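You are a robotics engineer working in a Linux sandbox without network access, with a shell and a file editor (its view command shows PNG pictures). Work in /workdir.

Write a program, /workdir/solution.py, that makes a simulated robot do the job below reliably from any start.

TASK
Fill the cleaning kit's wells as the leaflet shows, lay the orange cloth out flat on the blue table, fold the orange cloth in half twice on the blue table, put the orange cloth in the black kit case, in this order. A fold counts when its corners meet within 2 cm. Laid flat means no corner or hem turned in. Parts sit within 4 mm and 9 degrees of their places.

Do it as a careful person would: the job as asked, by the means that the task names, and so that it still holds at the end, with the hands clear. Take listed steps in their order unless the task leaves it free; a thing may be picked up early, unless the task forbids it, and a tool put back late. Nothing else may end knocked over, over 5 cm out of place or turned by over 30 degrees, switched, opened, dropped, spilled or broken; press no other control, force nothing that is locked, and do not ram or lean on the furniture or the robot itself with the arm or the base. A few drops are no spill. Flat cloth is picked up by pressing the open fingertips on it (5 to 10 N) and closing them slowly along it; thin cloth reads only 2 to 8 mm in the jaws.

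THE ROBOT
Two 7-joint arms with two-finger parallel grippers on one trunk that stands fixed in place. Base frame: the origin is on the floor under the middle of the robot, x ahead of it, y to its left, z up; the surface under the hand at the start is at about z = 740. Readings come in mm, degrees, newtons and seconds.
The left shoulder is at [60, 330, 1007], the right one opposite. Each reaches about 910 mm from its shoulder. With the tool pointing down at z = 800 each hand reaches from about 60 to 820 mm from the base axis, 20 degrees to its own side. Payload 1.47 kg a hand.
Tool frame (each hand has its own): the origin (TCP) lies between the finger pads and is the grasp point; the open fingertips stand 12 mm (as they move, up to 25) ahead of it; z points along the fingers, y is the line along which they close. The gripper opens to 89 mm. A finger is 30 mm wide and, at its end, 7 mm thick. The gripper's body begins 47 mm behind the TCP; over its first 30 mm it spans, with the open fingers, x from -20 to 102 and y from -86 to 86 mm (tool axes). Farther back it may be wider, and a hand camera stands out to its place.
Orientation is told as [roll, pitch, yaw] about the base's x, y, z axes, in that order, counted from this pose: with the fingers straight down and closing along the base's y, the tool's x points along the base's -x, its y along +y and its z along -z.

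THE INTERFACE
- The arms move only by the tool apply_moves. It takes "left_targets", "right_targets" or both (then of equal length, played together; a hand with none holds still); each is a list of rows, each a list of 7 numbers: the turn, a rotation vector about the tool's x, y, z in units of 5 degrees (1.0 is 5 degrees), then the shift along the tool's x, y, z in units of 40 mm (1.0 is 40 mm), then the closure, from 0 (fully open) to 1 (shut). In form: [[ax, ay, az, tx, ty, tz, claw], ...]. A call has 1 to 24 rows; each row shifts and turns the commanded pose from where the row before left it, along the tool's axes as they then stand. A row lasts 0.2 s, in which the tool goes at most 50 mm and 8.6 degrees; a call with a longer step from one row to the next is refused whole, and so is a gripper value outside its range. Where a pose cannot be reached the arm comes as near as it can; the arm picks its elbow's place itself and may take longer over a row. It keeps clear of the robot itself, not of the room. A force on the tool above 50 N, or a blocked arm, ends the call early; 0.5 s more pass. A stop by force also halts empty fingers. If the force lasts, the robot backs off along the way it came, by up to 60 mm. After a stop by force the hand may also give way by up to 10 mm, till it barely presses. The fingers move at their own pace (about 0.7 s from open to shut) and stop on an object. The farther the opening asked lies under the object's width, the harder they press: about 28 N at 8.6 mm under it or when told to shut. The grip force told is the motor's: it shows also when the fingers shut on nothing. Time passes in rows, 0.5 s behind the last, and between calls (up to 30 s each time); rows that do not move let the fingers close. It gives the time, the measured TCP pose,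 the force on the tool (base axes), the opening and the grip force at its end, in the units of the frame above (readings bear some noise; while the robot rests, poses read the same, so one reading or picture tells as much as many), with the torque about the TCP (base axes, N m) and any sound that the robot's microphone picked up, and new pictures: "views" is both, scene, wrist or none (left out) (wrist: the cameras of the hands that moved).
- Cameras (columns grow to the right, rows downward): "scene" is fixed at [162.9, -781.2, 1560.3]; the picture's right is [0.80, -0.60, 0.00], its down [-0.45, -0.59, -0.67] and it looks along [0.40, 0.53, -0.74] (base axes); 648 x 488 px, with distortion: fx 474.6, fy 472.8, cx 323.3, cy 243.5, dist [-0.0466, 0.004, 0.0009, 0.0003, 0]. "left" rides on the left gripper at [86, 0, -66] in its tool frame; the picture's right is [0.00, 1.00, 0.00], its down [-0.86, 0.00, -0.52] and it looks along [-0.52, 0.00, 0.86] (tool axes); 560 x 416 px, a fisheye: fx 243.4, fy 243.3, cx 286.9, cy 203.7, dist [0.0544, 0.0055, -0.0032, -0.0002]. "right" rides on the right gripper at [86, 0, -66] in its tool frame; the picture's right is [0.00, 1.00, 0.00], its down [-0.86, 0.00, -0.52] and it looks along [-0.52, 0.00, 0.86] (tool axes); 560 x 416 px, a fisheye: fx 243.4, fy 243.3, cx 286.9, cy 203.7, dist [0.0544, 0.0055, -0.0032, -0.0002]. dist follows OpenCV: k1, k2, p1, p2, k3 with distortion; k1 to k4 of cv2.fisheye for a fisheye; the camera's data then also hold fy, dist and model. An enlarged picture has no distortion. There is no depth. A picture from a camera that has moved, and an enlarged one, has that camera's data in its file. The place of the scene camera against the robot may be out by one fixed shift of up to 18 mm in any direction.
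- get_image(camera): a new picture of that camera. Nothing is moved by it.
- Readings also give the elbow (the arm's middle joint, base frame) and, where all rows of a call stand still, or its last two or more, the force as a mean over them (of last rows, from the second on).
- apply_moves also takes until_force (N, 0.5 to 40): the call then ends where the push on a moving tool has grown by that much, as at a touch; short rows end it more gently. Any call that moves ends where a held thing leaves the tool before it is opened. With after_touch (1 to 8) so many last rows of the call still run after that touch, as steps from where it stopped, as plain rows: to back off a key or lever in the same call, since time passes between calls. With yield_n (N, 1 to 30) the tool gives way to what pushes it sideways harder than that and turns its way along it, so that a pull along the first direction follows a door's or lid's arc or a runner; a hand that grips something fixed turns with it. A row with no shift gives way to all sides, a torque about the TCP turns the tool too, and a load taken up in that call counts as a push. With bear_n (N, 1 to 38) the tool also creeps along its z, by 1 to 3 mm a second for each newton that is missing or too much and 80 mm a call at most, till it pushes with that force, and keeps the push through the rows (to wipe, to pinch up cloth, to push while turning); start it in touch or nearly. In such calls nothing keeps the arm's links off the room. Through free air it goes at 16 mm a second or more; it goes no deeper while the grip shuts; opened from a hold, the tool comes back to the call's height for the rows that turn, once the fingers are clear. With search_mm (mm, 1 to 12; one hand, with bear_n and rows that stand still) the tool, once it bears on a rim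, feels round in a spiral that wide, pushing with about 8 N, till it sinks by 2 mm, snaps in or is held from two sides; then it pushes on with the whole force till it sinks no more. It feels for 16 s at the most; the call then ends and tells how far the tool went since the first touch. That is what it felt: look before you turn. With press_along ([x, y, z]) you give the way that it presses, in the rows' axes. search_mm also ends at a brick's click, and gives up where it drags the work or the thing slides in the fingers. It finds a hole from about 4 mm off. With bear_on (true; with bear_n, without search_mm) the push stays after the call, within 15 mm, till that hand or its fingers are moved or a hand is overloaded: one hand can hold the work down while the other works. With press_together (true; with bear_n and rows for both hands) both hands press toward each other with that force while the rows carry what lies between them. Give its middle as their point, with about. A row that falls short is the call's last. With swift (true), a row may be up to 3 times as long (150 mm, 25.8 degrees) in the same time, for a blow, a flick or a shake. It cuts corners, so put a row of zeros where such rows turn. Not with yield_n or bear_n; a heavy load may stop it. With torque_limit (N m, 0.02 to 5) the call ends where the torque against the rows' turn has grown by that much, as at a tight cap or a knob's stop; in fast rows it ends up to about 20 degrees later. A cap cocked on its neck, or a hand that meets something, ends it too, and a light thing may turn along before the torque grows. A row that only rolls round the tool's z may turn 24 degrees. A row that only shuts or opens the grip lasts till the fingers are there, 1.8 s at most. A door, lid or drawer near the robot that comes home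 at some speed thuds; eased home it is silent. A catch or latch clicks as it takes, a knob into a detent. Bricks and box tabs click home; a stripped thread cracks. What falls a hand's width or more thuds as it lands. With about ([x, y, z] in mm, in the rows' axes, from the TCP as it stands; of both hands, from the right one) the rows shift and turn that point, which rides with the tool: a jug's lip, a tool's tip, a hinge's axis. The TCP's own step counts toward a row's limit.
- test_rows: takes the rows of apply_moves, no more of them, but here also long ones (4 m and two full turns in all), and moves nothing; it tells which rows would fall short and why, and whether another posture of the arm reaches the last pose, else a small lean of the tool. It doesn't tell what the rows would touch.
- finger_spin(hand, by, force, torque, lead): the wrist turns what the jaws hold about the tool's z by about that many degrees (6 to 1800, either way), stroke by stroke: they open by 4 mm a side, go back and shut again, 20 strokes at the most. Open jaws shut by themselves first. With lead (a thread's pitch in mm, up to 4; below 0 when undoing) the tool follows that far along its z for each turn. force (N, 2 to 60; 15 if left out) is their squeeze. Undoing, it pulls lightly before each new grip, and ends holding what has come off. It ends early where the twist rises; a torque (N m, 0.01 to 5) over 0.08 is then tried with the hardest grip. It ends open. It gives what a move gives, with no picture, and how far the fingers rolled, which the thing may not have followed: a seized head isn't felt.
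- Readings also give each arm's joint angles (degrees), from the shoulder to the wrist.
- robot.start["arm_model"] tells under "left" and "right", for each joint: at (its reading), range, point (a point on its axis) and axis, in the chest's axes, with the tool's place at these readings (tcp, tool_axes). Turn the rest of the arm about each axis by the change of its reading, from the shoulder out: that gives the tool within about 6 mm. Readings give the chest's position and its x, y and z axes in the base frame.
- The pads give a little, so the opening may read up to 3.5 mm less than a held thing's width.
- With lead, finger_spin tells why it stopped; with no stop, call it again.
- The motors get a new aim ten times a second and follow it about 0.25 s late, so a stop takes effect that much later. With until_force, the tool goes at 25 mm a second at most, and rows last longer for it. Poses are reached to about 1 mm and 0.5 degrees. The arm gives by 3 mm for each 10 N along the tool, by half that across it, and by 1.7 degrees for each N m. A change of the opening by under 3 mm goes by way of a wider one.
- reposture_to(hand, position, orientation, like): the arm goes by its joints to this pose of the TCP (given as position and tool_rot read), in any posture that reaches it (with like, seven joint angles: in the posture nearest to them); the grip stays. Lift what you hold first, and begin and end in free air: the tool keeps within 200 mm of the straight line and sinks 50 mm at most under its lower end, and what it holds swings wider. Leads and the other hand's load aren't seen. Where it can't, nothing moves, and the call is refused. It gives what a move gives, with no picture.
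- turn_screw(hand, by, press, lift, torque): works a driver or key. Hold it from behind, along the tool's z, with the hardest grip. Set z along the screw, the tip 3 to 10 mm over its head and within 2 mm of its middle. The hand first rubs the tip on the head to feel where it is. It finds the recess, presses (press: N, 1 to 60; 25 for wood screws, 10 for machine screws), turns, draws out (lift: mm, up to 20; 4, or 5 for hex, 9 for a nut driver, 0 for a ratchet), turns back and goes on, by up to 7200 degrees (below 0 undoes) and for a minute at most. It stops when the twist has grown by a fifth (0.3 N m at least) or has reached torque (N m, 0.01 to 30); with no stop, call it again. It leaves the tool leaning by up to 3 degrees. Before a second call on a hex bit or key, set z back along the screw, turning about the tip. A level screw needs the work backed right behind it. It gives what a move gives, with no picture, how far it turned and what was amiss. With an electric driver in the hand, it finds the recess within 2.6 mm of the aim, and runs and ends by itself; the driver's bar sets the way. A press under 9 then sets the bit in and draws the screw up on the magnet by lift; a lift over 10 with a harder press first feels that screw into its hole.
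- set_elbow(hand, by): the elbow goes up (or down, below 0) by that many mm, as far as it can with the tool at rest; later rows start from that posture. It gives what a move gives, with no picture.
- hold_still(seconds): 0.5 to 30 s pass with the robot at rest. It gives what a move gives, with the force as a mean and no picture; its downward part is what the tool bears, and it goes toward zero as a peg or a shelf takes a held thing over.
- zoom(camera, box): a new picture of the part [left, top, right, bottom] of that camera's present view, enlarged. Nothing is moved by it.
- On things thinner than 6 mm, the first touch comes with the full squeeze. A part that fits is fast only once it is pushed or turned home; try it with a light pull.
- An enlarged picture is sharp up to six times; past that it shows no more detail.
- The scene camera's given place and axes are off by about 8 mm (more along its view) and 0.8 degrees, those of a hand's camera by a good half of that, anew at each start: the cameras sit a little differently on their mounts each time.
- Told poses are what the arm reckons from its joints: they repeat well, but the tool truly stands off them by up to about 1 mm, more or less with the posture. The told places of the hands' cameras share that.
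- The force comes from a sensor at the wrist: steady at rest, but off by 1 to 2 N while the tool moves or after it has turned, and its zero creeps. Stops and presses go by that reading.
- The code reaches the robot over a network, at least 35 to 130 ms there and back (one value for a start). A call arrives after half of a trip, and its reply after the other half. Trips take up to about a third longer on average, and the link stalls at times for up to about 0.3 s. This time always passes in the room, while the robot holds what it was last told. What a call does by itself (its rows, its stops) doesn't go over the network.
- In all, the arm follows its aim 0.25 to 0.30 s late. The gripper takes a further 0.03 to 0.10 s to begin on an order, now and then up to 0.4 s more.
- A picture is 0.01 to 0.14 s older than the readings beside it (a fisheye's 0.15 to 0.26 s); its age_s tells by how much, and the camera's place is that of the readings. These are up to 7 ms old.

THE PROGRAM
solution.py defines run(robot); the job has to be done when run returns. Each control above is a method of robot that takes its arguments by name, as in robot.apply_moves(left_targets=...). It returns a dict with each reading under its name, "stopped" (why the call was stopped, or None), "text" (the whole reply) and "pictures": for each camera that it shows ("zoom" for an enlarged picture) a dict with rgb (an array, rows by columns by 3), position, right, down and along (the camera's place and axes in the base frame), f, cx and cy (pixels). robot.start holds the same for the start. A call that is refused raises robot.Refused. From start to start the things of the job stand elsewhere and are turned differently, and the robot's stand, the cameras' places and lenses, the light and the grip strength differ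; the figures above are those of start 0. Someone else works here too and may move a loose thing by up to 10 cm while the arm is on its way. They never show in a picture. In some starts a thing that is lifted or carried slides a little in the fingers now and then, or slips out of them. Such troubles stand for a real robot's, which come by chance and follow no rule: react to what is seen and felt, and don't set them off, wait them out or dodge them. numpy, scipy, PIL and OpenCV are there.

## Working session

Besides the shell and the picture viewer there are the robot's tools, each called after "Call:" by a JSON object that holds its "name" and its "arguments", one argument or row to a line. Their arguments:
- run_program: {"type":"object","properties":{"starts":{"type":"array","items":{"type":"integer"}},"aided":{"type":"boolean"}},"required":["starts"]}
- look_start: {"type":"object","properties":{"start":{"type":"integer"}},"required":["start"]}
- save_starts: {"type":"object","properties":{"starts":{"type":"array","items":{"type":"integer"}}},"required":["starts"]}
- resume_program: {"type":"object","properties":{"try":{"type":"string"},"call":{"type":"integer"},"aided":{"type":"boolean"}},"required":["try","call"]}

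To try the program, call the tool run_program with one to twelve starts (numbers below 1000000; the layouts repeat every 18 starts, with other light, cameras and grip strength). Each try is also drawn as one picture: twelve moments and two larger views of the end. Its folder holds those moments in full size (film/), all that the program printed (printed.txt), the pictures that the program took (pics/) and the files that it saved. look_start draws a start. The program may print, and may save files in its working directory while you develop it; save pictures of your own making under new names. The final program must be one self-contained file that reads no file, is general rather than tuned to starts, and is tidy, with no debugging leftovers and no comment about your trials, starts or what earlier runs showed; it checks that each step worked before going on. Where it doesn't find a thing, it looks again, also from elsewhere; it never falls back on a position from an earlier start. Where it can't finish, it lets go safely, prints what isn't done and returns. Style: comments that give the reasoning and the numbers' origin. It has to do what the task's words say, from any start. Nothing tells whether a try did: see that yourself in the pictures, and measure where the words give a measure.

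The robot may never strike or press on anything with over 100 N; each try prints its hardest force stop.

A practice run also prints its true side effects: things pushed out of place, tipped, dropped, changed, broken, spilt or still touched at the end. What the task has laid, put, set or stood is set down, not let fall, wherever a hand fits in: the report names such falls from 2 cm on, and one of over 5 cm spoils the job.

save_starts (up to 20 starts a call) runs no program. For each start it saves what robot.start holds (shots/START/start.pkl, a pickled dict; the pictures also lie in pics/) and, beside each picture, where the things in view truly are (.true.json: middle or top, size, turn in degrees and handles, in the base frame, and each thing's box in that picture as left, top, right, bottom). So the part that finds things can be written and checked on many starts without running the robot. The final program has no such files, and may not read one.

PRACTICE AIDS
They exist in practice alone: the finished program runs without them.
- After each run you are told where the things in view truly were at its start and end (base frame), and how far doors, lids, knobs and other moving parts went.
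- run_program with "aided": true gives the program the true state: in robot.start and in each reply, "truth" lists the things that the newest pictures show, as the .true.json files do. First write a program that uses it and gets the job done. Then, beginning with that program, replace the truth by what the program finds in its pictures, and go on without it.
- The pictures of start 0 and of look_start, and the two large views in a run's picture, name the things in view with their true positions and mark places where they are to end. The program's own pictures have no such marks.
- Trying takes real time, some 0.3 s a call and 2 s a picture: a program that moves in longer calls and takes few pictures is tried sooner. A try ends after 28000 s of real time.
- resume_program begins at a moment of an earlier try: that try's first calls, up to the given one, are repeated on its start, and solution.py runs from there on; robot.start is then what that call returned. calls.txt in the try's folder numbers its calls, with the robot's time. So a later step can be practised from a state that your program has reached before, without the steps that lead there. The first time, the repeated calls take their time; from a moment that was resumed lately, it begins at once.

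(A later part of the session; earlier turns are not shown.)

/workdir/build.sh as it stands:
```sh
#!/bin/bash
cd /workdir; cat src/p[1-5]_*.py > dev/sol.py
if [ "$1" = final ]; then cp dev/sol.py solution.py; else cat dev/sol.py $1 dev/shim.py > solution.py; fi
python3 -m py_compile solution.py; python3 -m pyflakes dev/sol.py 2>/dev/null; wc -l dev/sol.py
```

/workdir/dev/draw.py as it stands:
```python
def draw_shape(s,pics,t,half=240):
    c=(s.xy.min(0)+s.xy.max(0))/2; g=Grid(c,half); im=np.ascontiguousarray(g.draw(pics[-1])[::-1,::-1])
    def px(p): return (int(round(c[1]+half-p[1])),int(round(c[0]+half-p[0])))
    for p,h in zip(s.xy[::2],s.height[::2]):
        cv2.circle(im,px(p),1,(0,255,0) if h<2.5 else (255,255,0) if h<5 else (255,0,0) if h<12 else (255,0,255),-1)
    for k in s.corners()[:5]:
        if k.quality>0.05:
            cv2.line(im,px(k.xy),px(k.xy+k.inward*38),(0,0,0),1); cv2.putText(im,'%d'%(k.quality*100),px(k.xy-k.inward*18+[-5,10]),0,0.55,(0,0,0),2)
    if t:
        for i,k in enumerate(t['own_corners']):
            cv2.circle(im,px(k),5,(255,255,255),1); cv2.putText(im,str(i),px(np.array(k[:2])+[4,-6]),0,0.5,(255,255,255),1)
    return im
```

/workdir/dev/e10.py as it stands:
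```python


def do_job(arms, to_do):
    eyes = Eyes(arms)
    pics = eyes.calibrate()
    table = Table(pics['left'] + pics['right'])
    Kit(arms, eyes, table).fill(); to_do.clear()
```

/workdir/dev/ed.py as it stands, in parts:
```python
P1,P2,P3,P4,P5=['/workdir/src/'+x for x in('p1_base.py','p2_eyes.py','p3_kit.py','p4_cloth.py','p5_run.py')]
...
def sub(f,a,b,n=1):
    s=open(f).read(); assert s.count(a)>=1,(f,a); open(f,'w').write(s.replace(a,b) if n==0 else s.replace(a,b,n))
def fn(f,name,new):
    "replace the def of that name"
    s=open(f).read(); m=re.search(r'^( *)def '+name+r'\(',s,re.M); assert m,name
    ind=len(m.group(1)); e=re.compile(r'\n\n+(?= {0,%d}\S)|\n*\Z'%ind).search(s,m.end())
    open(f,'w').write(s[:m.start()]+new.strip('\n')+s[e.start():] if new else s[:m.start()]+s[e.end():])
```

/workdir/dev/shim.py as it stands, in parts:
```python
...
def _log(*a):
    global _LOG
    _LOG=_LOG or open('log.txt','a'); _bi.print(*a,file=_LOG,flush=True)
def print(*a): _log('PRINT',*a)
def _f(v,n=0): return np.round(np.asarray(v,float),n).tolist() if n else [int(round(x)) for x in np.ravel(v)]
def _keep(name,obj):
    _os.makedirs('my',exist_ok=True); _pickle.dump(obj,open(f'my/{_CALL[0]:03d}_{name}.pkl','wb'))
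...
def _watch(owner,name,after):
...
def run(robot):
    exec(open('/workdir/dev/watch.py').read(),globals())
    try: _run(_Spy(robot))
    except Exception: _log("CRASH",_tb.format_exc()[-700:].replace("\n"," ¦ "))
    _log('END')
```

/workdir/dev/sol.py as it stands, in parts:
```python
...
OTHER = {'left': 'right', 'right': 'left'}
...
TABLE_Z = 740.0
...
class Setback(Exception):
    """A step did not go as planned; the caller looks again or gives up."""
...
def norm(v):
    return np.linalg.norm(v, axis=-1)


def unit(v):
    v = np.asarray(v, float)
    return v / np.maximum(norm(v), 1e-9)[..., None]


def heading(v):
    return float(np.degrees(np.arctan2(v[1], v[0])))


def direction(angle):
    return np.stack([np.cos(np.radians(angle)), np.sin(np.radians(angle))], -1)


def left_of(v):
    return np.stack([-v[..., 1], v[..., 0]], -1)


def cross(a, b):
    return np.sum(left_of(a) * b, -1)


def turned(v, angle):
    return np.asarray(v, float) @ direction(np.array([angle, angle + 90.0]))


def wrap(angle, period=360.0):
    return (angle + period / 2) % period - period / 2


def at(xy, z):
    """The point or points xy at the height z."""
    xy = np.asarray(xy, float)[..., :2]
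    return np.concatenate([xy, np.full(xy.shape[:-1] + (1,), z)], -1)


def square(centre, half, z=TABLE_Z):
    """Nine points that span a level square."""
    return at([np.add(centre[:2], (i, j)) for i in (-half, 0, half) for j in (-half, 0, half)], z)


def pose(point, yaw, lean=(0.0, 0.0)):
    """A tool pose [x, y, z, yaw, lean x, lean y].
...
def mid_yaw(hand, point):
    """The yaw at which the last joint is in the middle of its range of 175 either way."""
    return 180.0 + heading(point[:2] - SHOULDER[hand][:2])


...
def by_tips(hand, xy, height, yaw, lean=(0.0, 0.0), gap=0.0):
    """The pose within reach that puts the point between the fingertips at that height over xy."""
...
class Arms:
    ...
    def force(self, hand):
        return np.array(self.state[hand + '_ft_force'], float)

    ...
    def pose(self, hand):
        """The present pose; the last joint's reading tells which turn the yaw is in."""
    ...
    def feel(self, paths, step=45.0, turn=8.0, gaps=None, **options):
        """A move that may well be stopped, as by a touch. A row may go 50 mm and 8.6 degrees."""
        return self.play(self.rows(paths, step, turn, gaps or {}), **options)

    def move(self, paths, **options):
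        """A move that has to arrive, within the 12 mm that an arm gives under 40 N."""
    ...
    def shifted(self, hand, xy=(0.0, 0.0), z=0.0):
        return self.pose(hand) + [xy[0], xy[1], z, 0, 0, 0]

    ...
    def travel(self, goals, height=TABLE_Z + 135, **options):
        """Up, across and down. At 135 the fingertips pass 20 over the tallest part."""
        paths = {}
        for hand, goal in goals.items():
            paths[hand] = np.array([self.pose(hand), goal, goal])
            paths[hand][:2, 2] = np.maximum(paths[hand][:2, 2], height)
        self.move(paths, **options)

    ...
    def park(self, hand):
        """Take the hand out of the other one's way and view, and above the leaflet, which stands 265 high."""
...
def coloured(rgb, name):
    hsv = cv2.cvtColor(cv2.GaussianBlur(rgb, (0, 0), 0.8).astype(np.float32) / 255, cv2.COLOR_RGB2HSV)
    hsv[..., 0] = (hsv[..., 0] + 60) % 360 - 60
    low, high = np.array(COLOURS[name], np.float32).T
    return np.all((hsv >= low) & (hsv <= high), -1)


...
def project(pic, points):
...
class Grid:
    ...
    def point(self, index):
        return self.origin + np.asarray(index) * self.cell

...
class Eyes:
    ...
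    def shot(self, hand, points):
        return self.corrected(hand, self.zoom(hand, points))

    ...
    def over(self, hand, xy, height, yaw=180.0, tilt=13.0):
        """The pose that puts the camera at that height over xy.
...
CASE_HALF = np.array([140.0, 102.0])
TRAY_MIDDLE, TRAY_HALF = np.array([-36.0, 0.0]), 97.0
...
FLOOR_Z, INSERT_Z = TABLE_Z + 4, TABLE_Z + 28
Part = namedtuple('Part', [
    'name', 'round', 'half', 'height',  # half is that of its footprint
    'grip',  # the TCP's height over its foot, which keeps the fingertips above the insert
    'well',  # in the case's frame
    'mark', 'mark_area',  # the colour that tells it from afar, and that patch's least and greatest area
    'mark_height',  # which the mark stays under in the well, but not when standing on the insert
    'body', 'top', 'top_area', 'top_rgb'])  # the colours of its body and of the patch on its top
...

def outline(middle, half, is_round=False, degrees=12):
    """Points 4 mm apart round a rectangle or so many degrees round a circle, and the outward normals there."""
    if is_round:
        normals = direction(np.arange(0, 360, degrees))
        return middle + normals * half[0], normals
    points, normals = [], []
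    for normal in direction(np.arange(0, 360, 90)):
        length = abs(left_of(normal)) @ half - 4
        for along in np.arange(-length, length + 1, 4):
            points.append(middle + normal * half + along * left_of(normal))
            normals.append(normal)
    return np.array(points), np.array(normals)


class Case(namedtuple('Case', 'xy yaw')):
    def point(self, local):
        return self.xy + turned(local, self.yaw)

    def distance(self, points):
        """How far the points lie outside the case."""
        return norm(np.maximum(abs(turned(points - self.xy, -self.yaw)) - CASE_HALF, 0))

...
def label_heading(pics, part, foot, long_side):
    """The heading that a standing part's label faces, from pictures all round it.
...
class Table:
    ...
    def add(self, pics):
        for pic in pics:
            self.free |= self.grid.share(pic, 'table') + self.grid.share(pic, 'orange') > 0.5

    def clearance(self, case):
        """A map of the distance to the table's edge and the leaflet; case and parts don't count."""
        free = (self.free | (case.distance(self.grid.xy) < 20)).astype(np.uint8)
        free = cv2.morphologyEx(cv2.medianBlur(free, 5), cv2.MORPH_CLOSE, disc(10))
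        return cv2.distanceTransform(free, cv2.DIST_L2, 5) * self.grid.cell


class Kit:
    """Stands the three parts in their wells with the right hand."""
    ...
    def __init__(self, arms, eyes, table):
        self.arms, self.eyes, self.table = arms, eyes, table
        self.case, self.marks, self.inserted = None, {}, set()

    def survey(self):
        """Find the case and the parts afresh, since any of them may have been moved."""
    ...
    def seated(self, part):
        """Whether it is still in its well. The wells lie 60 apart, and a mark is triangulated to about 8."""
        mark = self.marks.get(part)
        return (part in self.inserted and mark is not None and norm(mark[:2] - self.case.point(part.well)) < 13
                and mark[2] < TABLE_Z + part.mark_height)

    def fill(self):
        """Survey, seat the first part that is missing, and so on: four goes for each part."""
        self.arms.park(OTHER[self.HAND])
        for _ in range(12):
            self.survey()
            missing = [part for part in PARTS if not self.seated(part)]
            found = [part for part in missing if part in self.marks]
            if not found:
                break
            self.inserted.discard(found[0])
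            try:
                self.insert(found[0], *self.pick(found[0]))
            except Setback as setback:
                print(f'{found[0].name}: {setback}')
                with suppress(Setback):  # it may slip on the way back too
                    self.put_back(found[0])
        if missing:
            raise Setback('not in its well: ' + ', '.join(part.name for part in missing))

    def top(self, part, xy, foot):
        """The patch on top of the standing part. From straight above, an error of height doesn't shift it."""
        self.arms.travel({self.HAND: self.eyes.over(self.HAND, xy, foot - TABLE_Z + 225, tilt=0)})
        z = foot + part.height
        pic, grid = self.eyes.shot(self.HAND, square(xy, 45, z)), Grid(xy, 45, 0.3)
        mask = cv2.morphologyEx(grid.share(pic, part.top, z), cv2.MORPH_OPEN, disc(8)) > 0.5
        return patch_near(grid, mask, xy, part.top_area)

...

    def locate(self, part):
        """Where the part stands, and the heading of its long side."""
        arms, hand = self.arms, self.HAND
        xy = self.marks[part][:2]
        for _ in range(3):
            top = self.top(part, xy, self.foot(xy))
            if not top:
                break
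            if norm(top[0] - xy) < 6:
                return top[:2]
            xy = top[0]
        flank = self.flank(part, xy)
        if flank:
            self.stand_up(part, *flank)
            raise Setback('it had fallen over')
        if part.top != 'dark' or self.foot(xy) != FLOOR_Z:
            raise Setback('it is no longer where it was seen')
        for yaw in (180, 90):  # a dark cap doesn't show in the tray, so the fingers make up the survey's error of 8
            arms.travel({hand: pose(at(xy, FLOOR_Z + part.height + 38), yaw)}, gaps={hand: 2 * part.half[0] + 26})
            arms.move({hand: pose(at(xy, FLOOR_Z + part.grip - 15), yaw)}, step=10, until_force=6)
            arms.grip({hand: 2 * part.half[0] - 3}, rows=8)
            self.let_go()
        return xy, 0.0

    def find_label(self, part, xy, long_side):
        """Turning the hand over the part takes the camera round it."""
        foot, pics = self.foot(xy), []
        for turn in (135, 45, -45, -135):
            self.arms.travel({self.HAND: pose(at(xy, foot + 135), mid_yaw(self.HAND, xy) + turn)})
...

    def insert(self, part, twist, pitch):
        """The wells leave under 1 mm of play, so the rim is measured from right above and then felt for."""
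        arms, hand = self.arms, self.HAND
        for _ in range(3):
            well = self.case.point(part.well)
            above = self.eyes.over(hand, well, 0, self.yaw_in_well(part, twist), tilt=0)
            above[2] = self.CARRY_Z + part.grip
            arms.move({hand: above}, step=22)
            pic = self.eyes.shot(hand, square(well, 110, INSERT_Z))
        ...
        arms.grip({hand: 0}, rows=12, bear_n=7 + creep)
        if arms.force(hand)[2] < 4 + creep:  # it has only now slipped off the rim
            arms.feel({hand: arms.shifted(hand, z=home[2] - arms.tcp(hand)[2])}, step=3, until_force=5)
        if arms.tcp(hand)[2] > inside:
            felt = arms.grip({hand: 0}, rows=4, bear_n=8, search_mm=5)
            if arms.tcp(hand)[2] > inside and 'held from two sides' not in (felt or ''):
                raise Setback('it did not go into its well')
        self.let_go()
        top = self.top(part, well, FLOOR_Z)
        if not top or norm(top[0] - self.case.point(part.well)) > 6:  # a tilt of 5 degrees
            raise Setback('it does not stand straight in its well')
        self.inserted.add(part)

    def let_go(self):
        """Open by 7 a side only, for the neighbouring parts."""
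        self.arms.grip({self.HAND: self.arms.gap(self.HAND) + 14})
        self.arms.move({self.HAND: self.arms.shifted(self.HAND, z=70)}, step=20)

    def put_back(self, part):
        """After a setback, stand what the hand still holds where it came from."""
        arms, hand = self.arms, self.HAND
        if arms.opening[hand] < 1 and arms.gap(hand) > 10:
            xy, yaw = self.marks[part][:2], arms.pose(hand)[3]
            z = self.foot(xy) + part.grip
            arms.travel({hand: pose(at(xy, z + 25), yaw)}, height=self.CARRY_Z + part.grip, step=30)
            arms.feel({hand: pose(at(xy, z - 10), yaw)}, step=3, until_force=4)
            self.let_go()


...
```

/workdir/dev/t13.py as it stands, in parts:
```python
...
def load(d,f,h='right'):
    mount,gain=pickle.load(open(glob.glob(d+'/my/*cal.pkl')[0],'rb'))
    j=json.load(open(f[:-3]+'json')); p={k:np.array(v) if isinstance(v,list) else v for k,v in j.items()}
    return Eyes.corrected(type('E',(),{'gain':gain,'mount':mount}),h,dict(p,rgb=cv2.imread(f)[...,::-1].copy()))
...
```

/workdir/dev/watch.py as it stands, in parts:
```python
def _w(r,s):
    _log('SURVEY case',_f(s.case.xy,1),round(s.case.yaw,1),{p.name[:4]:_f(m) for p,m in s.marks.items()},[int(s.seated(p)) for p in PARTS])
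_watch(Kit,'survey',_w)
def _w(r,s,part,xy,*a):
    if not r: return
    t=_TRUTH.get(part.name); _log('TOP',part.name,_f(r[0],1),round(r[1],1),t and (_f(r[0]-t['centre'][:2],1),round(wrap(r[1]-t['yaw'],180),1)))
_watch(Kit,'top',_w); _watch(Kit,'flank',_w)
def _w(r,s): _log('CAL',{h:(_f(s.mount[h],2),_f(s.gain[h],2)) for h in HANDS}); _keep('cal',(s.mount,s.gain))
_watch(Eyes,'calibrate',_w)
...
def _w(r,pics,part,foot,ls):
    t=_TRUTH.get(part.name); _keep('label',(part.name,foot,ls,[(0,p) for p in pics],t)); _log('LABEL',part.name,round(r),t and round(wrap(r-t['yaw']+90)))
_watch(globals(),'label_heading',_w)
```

View /workdir/pics/b.png

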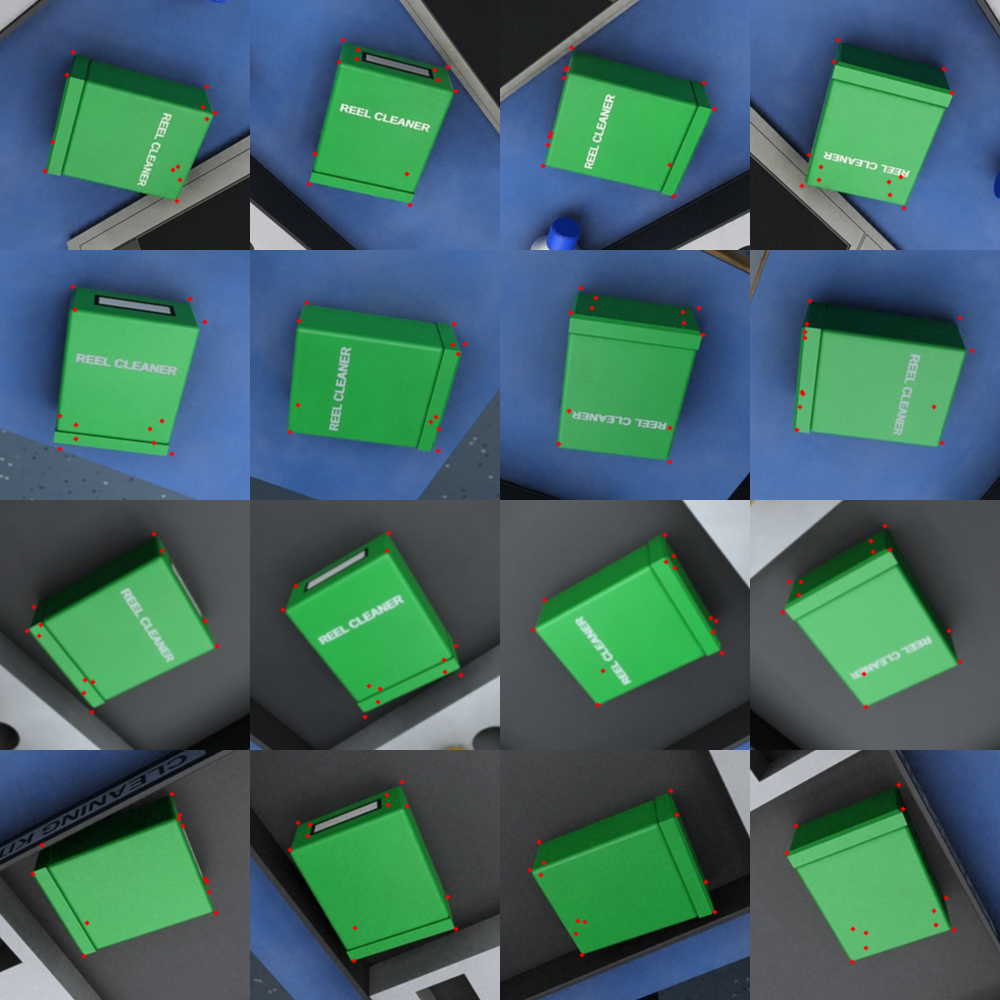

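```bash
cd /workdir && ls shots | tr '\n' ' '; python3 - <<'E'
import json,glob,numpy as np
for s in range(18):
    T={}
    for f in glob.glob(f'shots/{s}/**/*.true.json',recursive=True):
        d=json.load(open(f)); d=d if isinstance(d,list) else d.get('things',d)
        for x in d: T[x['name']]=x
    if s==0: print(list(T)); print([x for n,x in T.items() if 'leaf' in n])
    L=next(x for n,x in T.items() if 'leaf' in n); a=np.radians(L['yaw']); R=np.array([[np.cos(a),np.sin(a)],[-np.sin(a),np.cos(a)]])
    print(s,L['centre'],L['yaw'],[np.round(R@(np.array(T[n]['centre'])-L['centre'])[:2]).tolist() for n in('solvent bottle','swab tube','reel cleaner')])
E
grep -h '^TOP' runs/061*/log.txt | awk 'NR%6==0' | head -14
```

```text
0 1 10 11 12 13 14 15 16 17 2 3 4 5 6 7 8 9 ['solvent bottle', 'swab tube', 'reel cleaner', 'orange cloth', 'blue table', 'black kit case']
[]
TOP reel cleaner [577.6, 100.0] -168.0 ([-0.4, -2.0], -0.0)
TOP swab tube [693.4, -134.9] -179.2 ([-0.6, -0.9], 88.8)
TOP solvent bottle [772.4, -179.0] 62.7 ([0.4, -1.0], -37.3)
TOP reel cleaner [628.2, -321.1] 94.9 ([1.2, -0.1], -0.1)
TOP reel cleaner [546.7, -149.0] -161.4 ([-0.3, -0.0], -0.4)
TOP swab tube [675.6, -79.8] -140.5 ([-0.4, 0.2], 65.5)
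TOP solvent bottle [669.5, -226.2] -176.6 ([-0.5, -1.2], -77.6)
TOP reel cleaner [512.8, -28.2] 172.1 ([0.8, -1.2], 0.1)Traceback (most recent call last):
  File "<stdin>", line 8, in <module>
StopIteration
```

View /workdir/start0/pics/000_scene.png

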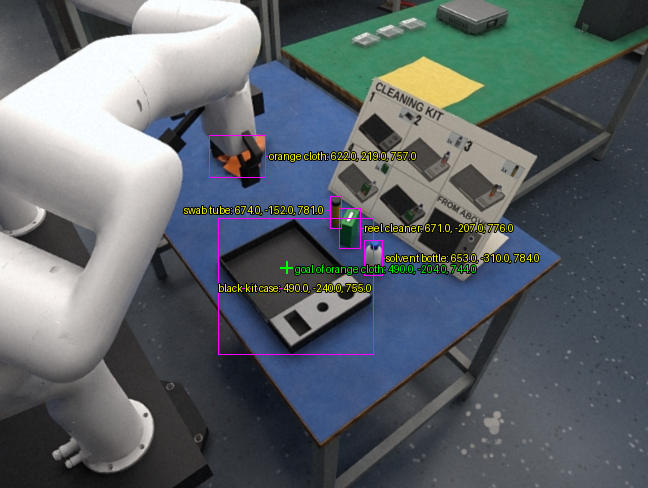

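```bash
cd /workdir && cp -r src src_063 && grep -n "on_insert\|patch_near\|\.foot(\|'blue'\|TRAY_HALF\|'dark'\|'white'\|def slide\|\.bear(" src/p[1245]*.py; cat dev/ed.py; cat dev/K; cat dev/T
```

```text
src/p2_eyes.py:8:    'blue': ((205, 250), (0.32, 1.0), (0.35, 1.0)),
src/p2_eyes.py:13:    'white': ((-60, 300), (0.0, 0.25), (0.55, 1.0)),
src/p2_eyes.py:14:    'dark': ((-60, 300), (0.0, 0.30), (0.0, 0.52)),
src/p4_cloth.py:355:            in_tray = TRAY_HALF - abs(turned(xy - self.case.point(TRAY_MIDDLE), -self.case.yaw)).max()
src/p4_cloth.py:391:        return arms.bear(poses, force)
src/p4_cloth.py:452:    def slide(self, paths, gap):
src/p4_cloth.py:670:        outside = abs(turned(packet.xy - tray, -self.case.yaw)).max() > TRAY_HALF + 4
P1,P2,P3,P4,P5=['/workdir/src/'+x for x in('p1_base.py','p2_eyes.py','p3_kit.py','p4_cloth.py','p5_run.py')]
import re
def sub(f,a,b,n=1):
    s=open(f).read(); assert s.count(a)>=1,(f,a); open(f,'w').write(s.replace(a,b) if n==0 else s.replace(a,b,n))
def fn(f,name,new):
    "replace the def of that name"
    s=open(f).read(); m=re.search(r'^( *)def '+name+r'\(',s,re.M); assert m,name
    ind=len(m.group(1)); e=re.compile(r'\n\n+(?= {0,%d}\S)|\n*\Z'%ind).search(s,m.end())
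    open(f,'w').write(s[:m.start()]+new.strip('\n')+s[e.start():] if new else s[:m.start()]+s[e.end():])
#!/bin/bash
for d in /workdir/runs/$1_*; do echo ${d:23} $(grep -h "PRINT\|CRASH\|NOTE" $d/log.txt | grep -v ": dropped\|not done" | sed 's/PRINT//; s/NOTE//; s/; the commanded.*//; s/stopped in row [0-9]* (right hand): //; s/solvent bottle/B/g; s/swab tube/T/g; s/reel cleaner/R/g; s/the held thing left the tool/slip/; s/the force on the tool changed.*/touch/; s/it is no longer where it was seen/gone/; s/it had fallen over/stood/; s/the fingers did not close on it/noclose/' | uniq -c | sed -E "s,^ *1 ,,; s,^ *([0-9]+) ,\1x," | tr "\n" ";"); done
#!/bin/bash
# T run first last [width]: log lines of calls first..last, compact
awk -v a=$2 -v b=$3 '$1~/^[0-9]+$/{n=$1} n>=a&&n<=b' /workdir/runs/${1/\//_start}/log.txt | grep -v "views\|shot\|^EDGE\|^STEP\|^CRASH" | sed -E "${KEEP:-s/\|(solv|swab|reel|black)[^|]*//g};"' s/, /,/g; '"${J:-s/ J\[[^]]*\]//g}"'; s/corners.*sides//; s/\{.bear_n[^}]*\}/BEAR/; s/\|orange//; s/ +/ /g; s/^([0-9]+) [0-9.]+ ([a-z_]+>)*([a-z_]+)/\1 \3/; s/out of reach,approached as far as the arm can: row [0-9]+//g; s/ F\[-?[01],-?[01],-?[01]\]//g' | cut -c1-${4:-260}
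```

```bash
cd /workdir/dev && cat > _e.py <<'E'
from ed import *
s=open(P3).read()
a=s.index("    'mark_height',"); b=s.index("def outline(")
s=s[:a]+'''    'pieces'])  # convex ones, the mark first: each a colour and its sections as (height, half size)
PARTS = (  # in the leaflet's order
    Part('solvent bottle', True, (17, 17), 87, 61, (102, 62), 'cap blue', (70, 600),
         (('cap blue', (71, 9), (87, 9)), ('white', (1, 17), (62, 17), (71, 9)))),
    Part('swab tube', True, (11.5, 11.5), 82, 63, (102, 2), 'amber', (110, 1900),
         (('amber', (0, 11), (68, 11)), ('dark', (68, 11.5), (82, 11.5)))),
    Part('reel cleaner', False, (28, 14), 72, 62, (102, -60), 'green', (800, 6000),
         (('green', (0, (28, 14)), (72, (28, 14))),)),
)


'''+s[b:]
open(P3,'w').write(s)
fn(P3,'on_insert','''
    def height(self, points):
        """The height of the case or else the table under the points. Its rim is about level with the insert."""
        def within(middle, half):
            return np.all(abs(local - middle) < half, -1)

        local = turned(points[..., :2] - self.xy, -self.yaw)
        hollow = np.any([within(TRAY_MIDDLE, TRAY_HALF)] + [within(p.well, np.add(p.half, 3)) for p in PARTS], 0)
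        return np.select([hollow, within(0, CASE_HALF)], [FLOOR_Z, INSERT_Z], TABLE_Z)
''')
fn(P3,'patch_near','''
def pieces(part):
    """The colour and the corners of each of the part's pieces, as it stands on the origin."""
    ring = direction(np.arange(0, 360, 20)) if part.round else np.array([(1, 1), (1, -1), (-1, -1), (-1, 1)])
    return {colour: np.vstack([at(ring * half, z) for z, half in sections]) for colour, *sections in part.pieces}


def likeness(pic, layers, corners, reach):
    """Rates many poses of a piece: by the contrast across its outline, and by its colour within."""
    def read(pixels):
        return cv2.remap(layers, pixels.astype(np.float32), None, cv2.INTER_LINEAR)

    pixels = project(pic, corners)
    hull = np.take_along_axis(pixels, (pixels @ direction(np.arange(0, 360, 20)).T).argmax(1)[..., None], 1)
    middle, steps = pixels.mean(1, keepdims=True), (np.roll(hull, -1, 1) - hull).repeat(6, 1) / 6
    line, across = hull[:, :1] + steps.cumsum(1) - steps / 2, left_of(unit(steps)) * reach
    edge = np.tanh(norm((read(line + across) - read(line - across))[..., :3]) / 0.2)  # white on white makes 0.2
    fill = np.mean([read(middle + np.sqrt(k / 6) * (line - middle))[..., 3] for k in (1, 3, 5)], 0)
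    scale = norm(corners.mean(1, keepdims=True) - pic['position']) / pic['f']
    length, area = norm(steps) * scale, cross(line - middle, steps) / 2 * scale ** 2
    return np.sum((edge - 0.3) * length + (fill - 0.3) * area / 8, 1)  # at the parts' size both then weigh alike


def fit_pose(pics, part, mark, case):
    """The part's foot and axes, however it lies: the best of many random poses, bettered by ever smaller steps."""
    model, chance = pieces(part), np.random.default_rng(0)
    pivot = model[part.mark].mean(0)
    layers = {colour: [np.dstack([cv2.GaussianBlur(np.log(pic['rgb'] + np.float32(20)), (0, 0), 1),
                                  coloured(pic['rgb'], colour)]) for pic in pics] for colour in model}

    def rate(places, turns, spread):
        score = 0.0
        for colour, points in model.items():
            corners = places[:, None] + (points - pivot) @ turns.inv().as_matrix()
            sunk = np.clip(case.height(corners) - corners[..., 2] - 3 - 2 * spread, 0, 5).mean(1)
            score += sum(likeness(*view, corners, 1.5 + spread) for view in zip(pics, layers[colour])) - 100 * sunk
        return score

    def best_of(place, turns):
        places = np.tile(place, (len(turns), 1))
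        scores = rate(places, turns, 5)
        for count in (24, 20, 16, 12, 8, 6, 4, 3, 2):
            kept = np.argsort(-scores)[:count].repeat(240 // count)
            steps = chance.normal(0, count / 5, (240, 6)) * np.tile(np.linspace(0, 1, 240 // count), count)[:, None]
            places, turns = places[kept] + steps[:, :3], Rot.from_rotvec(steps[:, 3:] / 30) * turns[kept]
            scores = rate(places, turns, count / 5).reshape(count, -1)
            scores = np.where(scores == scores.max(1, keepdims=True), scores, -np.inf).ravel()  # one from each
        return places[scores.argmax()], turns[int(scores.argmax())]

    def window(end):
        """Only its window, 38 long, tells the reel's top from its foot."""
        along = np.arange(-26, 27)
        points = place + end * 36 * axes[:, 2] + np.outer(along, axes[:, 0])
        return sum(max(end * axes[:, 2] @ unit(pic['position'] - place), 0) * np.sign(abs(along) - 19)
                   @ map_coordinates(layer[..., 3], project(pic, points).T[::-1], order=1)
                   for pic, layer in zip(pics, layers[part.mark]))

    place, turn = best_of(mark, Rot.from_quat(chance.normal(size=(600, 4))))
    place, turn = best_of(place, turn * Rot.create_group('O'))  # quarter and half turns look much alike
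    axes = turn.as_matrix()
    if not part.round and window(-1) > window(1):
        axes = axes * (1, -1, -1)
    return place - axes @ pivot, axes
''')
sub(P3,"self.case, self.marks, self.inserted = None, {}, set()","self.case, self.marks, self.seated, self.taken_at = None, {}, set(), None")
fn(P3,'seated','''
    def locate(self, part):
        """Look at the part from four sides, 30 degrees off the vertical, with the fingers above the leaflet."""
        hand, mark, pics = self.HAND, self.marks[part], []
        for yaw in mid_yaw(hand, mark) + np.array([135, 45, -45, -135]):
            with suppress(Setback):  # a picture from as far as the hand got will do
                self.arms.travel({hand: self.eyes.over(hand, mark[:2] - 170 * direction(yaw), 345, yaw, tilt=0)})
            pics.append(self.eyes.shot(hand, np.vstack([square(mark, 85, TABLE_Z + z) for z in (0, 60)])))
        foot, axes = fit_pose(pics, part, mark, self.case)
        tilt, label = np.degrees(np.arctan2(norm(axes[:2, 2]), axes[2, 2])), None
        if tilt < 12:  # at 15 the tube would topple
            foot[2] = min(self.case.height(foot), INSERT_Z, key=lambda z: abs(z - foot[2]))
            label = label_heading(pics, part, foot, heading(axes[:, 0]))
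        return Place(foot, axes[:, 2], tilt, label, foot + np.vstack(list(pieces(part).values())) @ axes.T)

    def first_misplaced(self):
        """The first part in sight that doesn't sit as the leaflet shows, and its place."""
        for part in filter(self.marks.__contains__, PARTS):
            well = at(self.case.point(part.well), FLOOR_Z)
            if part in self.seated and norm((self.marks[part] - well)[:2]) < 13:  # a mark is triangulated to about 8
                continue
            self.seated.discard(part)
            place = self.locate(part)
            if norm(place.foot - well) > 8 or place.tilt > 5 or abs(wrap(place.label - self.case.front())) > 8:
                return part, place
            self.seated.add(part)
        return None, None
''')
fn(P3,'fill','''
    def fill(self):
        """Survey, deal with the first part that is out of place, and so on: five goes for each part."""
        self.arms.park(OTHER[self.HAND])
        for _ in range(15):
            self.survey()
            part, place = self.first_misplaced()
            if not part:
                break
            try:
                if place.label is None:
                    print(f'{part.name}: it has fallen over')
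                    self.stand_up(part, place)
                else:
                    self.insert(part, *self.pick(part, place))
            except Setback as setback:
                print(f'{part.name}: {setback}')
                with suppress(Setback):  # it may slip on the way back too
                    self.put_back(part)
        missing = [part.name for part in PARTS if part not in self.seated]
        if missing:
            raise Setback('not in its well: ' + ', '.join(missing))
''')
s=open(P3).read()
a=s.index("    def top(self"); b=s.index("    def insert(self")
s=s[:a]+'''    def room(self, part, xy, yaw, gap, low=False):
        """How much room the hand has there, counted up to 20 mm. Unless it is low, its body passes over the parts."""
        # In the hand's own plan: the knuckles stand 30 outside the pads, the camera 102 to one side, or 130 if it leans.
        camera = 130 if low else 102
        knuckles = xy + turned(outline(0, np.array([15, gap / 2 + 30]))[0], yaw)
        body = xy + turned(outline(np.array([45 - camera, 0]) / 2, np.array([45 + camera, 40]) / 2)[0], yaw)
        whole = np.vstack([knuckles, body])
        room = self.table.grid.read(self.table.clearance(self.case), whole).min()
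        for other, mark in self.marks.items():
            if other != part:
                room = min(room, norm((whole if low else knuckles) - mark[:2]).min() - other.half[0])
        return min(room, 20.0)

    def hover(self, part, place, q, gap):
        """Bring the open hand over the part. Its colour must show where it should, and hardly anywhere near by."""
        self.arms.travel({self.HAND: q}, gaps={self.HAND: gap})
        pic = self.eyes.shot(self.HAND, np.vstack([square(corner, 25, corner[2]) for corner in place.corners]))
        hull, mask = cv2.convexHull(project(pic, place.corners).astype(np.int32)), coloured(pic['rgb'], part.mark)
        inside = cv2.fillConvexPoly(np.zeros(mask.shape, np.uint8), hull, 1) & mask
        if inside.mean() < max(0.003, 0.7 * mask.mean()):
            raise Setback('it is no longer where it was seen')

    def close_on(self, part):
        """The pads give, so the opening may read up to 3.5 under the part's width."""
        arms, hand = self.arms, self.HAND
        self.taken_at, gap = arms.pose(hand), arms.opening[hand]
        arms.grip({hand: 0})
        if min(abs(arms.gap(hand) + 1 - 2 * np.array(part.half))) > 5:
            arms.grip({hand: gap})
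            raise Setback('the fingers did not close on it')

    def nudge(self, spot, yaw, lean):
        """Stroke a lying part away from the case's wall, till there is room for a finger between them."""
        arms, hand, xy = self.arms, self.HAND, spot[:2]
        way = unit(xy - self.case.xy if self.case.distance(xy) else self.case.point(TRAY_MIDDLE) - xy)
        middle = by_tips(hand, xy, spot[2] - TABLE_Z, yaw, lean)
        for length in (14, 28):  # a round part rolls half as far, and has to stay under the 14 thick tips
            arms.travel({hand: middle + [0, 0, 45, 0, 0, 0]}, gaps={hand: 2})
            creep = np.clip(arms.force(hand)[2], -2, 3)
            if arms.feel({hand: middle}, step=3, until_force=3):
                arms.feel({hand: arms.shifted(hand, length * way)}, step=2, bear_n=4 + creep)

    def stand_up(self, part, place):
        """Take a part that has fallen over across its body and stand it in the empty tray."""
        arms, hand = self.arms, self.HAND
        spot = place.foot + 47 * place.up  # so that the level hand will clear the rim
        xy, footward, middle = spot[:2], -unit(place.up[:2]), mid_yaw(hand, spot)
        yaw = middle + np.clip(wrap(heading(footward) - middle), -165, 165)
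        gap = np.ptp(place.corners[:, :2] @ left_of(footward)) + 14
        # The camera is on the top's side. It lets the hand lean 15 that way, which leaves 75 for setting down.
        # A lean of 20 the other way lifts it over anything; then the part is first laid where there is room.
        lean = footward * (15 if self.room(part, xy, yaw, gap, low=True) > 10 else -20)
        fingers = [outline(np.array([0, side * (gap / 2 + 2)]), np.array([19, 8]))[0] for side in (-1, 1)]
        under = self.case.height(xy + turned(np.vstack(fingers), yaw)).max()
        grip = by_tips(hand, xy, max(spot[2] - 12, under + 7) - TABLE_Z, yaw, lean, gap - 14)
        self.hover(part, place, grip + [0, 0, 95, 0, 0, 0], gap)
        if under > spot[2] - 6 or arms.feel({hand: grip}, step=10, until_force=6):
            arms.move({hand: grip + [0, 0, 60, 0, 0, 0]})
            return self.nudge(spot, yaw, lean)
        self.close_on(part)
        pitch, tray = place.tilt - grip[4:] @ footward, self.case.point(TRAY_MIDDLE)
        if pitch < 90:
            pitch, yaw = min(pitch, 80), 120  # the wrist then lies on the robot's side, away from the wells
        else:
            pitch, yaw = min(pitch - 90, 30), max(range(90, 300, 30), key=lambda y: self.room(part, tray, y, gap, True))
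        down = [by_tips(hand, tray, height, yaw, -pitch * direction(yaw), gap) for height in (170, 72, 5)]
        arms.move({hand: [arms.shifted(hand, z=130), by_tips(hand, tray, 170, yaw), *down[:2]]}, step=25)
        arms.feel({hand: down[2]}, step=3, until_force=3)
        arms.grip({hand: arms.gap(hand) + 22}, rows=4)
        arms.move({hand: arms.shifted(hand, z=120)}, step=20)
        arms.move({hand: by_tips(hand, tray, 200, yaw)})

    def yaw_in_well(self, part, twist):
        """The leaflet shows all labels toward the case's front."""
        middle = mid_yaw(self.HAND, self.case.point(part.well))
        return middle + wrap(self.case.front() + twist - middle)

    def pick(self, part, place):
        """Lift the standing part. Gives the hand's yaw against the part's label, and its pitch."""
        arms, hand = self.arms, self.HAND
        spot = place.foot + part.grip * place.up
        xy, label, middle = spot[:2], place.label, mid_yaw(hand, spot)
        # Each grip is a yaw and the width that it closes on; the jaws open 9 mm wider a side.
        if part.round:
            grips = [(middle + turn, 2 * part.half[0]) for turn in range(-150, 151, 15)]
        else:
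            grips = [(middle + wrap(label + 90 * n - middle), 2 * part.half[n % 2]) for n in range(4)]

        def merit(yaw, width):
            """Room counts most, unless the wrist comes near its stop here or at the well."""
            at_well = self.yaw_in_well(part, yaw - label) - mid_yaw(hand, self.case.point(part.well))
            wound = max(abs(yaw - middle), abs(at_well))
            return self.room(part, xy, yaw, width + 18) - width / 8 - wound / 40 - 3 * max(wound - 150, 0)

        yaw, width = max(grips, key=lambda grip: merit(*grip))
        self.hover(part, place, pose(at(xy, place.foot[2] + part.height + 38), yaw), width + 18)
        arms.move({hand: pose(spot, yaw)}, step=10, until_force=6)
        self.close_on(part)
        pitch = arms.pose(hand)[4:] @ direction(yaw)  # far out the hand leans; the pads undo only the sideways part
        arms.move({hand: arms.shifted(hand, z=self.CARRY_Z - place.foot[2])}, step=25)
        return yaw - label, pitch

'''+s[b:]
a=s.index("        top = self.top(part, well"); b=s.index("\n    def let_go")
s=s[:a]+s[b:]
open(P3,'w').write(s)
fn(P3,'put_back','''
    def put_back(self, part):
        """After a setback, set what the hand still holds down where it came from."""
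        arms, hand, up = self.arms, self.HAND, np.eye(6)[2]
        if arms.opening[hand] < 1 and arms.gap(hand) > 10:
            arms.travel({hand: self.taken_at + 25 * up}, height=self.CARRY_Z + part.grip, step=30)
            arms.feel({hand: self.taken_at - 10 * up}, step=3, until_force=4)
            self.let_go()
''')
sub(P3,'''    def distance(self, points):''','''    def front(self):
        """The heading of the side with the slot."""
        return self.yaw - 90

    def distance(self, points):''')
sub(P3,''')


def outline(''',''')
Place = namedtuple('Place', 'foot up tilt label corners')  # of a part; the label's heading is None unless it stands


def outline(''')
sub(P2,"    'blue': ((205, 250), (0.32, 1.0), (0.35, 1.0)),\n","")
w='/workdir/dev/watch.py'
s=open(w).read()
s=s.replace("[int(s.seated(p)) for p in PARTS]","[int(p in s.seated) for p in PARTS]")
a=s.index("def _w(r,s,part,xy,*a):"); b=s.index("def _w(r,s): _log('CAL'")
s=s[:a]+'''def _w(r,pics,part,mark,case):
    t=_TRUTH.get(part.name); _keep('fit',(part.name,mark,tuple(case),pics,t)); c=r[0]+r[1][:,2]*part.height/2
    _log('FIT',part.name[:4],_f(c),'tilt',round(np.degrees(np.arccos(min(r[1][2,2],1)))),'hd',round(heading(r[1][:,2])),t and ('err',_f(c-t['centre'],1),t['tilt'],t['yaw']))
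_watch(globals(),'fit_pose',_w)
_watch(Kit,'nudge',lambda *a:_log('NOTE nudge'))
'''+s[b:]
s=s.replace("_keep('label',(part.name,foot,ls,[(0,p) for p in pics],t)); ","")
open(w,'w').write(s)
E
python3 _e.py && cd .. && ./build.sh dev/e10.py && cd dev && cat > t23.py <<'E'
import pickle,glob,time,sys
from sol import *
for f in sorted(glob.glob('../runs/%s*/my/*_fit.pkl'%sys.argv[1])):
    name,mark,case,pics,t=pickle.load(open(f,'rb'))
    if len(sys.argv)>2 and not name.startswith(sys.argv[2]): continue
    part=next(p for p in PARTS if p.name==name); t0=time.time()
    c,R=fit_pose(pics,part,mark,Case(*case)); c=c+R[:,2]*part.height/2
    tilt=np.degrees(np.arccos(R[2,2]))
    print(f.split('/')[2][9:],f.split('/')[-1][:3],name[:4],np.round(c-t['centre']),'tilt %d/%d'%(tilt,t['tilt']),'hd %d/%d'%(heading(R[:,2]),t['yaw']) if t['tilt']>10 else '','%.1fs'%(time.time()-t0),'<<<' if norm(c-t['centre'])>5 or abs(tilt-t['tilt'])>4 else '')
E
python3 t23.py 063 | grep -E '<<<|reel.*hd'
```

```text
1691 dev/sol.py
0 157 reel [-1. -1.  1.] tilt 90/90 hd 26/-63 0.6s 
11 127 reel [ 2. -0.  1.] tilt 90/90 hd 38/-51 0.9s 
12 127 reel [-1.  1.  0.] tilt 91/90 hd 107/17 0.7s 
14 130 reel [1. 0. 1.] tilt 89/90 hd 88/179 0.6s 
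15 127 reel [1. 0. 1.] tilt 91/90 hd 84/174 0.6s 
16 129 reel [0. 0. 1.] tilt 90/90 hd 89/0 0.7s 
2 128 reel [-0.  0.  1.] tilt 87/87 hd -96/-90 0.8s 
3 130 solv [0. 0. 5.] tilt 92/90 hd -74/16 1.7s <<<
3 139 reel [-0. -0.  4.] tilt 90/90 hd -93/66 0.7s 
7 139 reel [-1. -0. -2.] tilt 91/90 hd 81/-8 0.8s 
9 130 reel [-1.  1. -0.] tilt 88/90 hd 92/129 0.8s 
```

```bash
cd /workdir
./build.sh dev/e11.py
```

```text
1691 dev/sol.py
```

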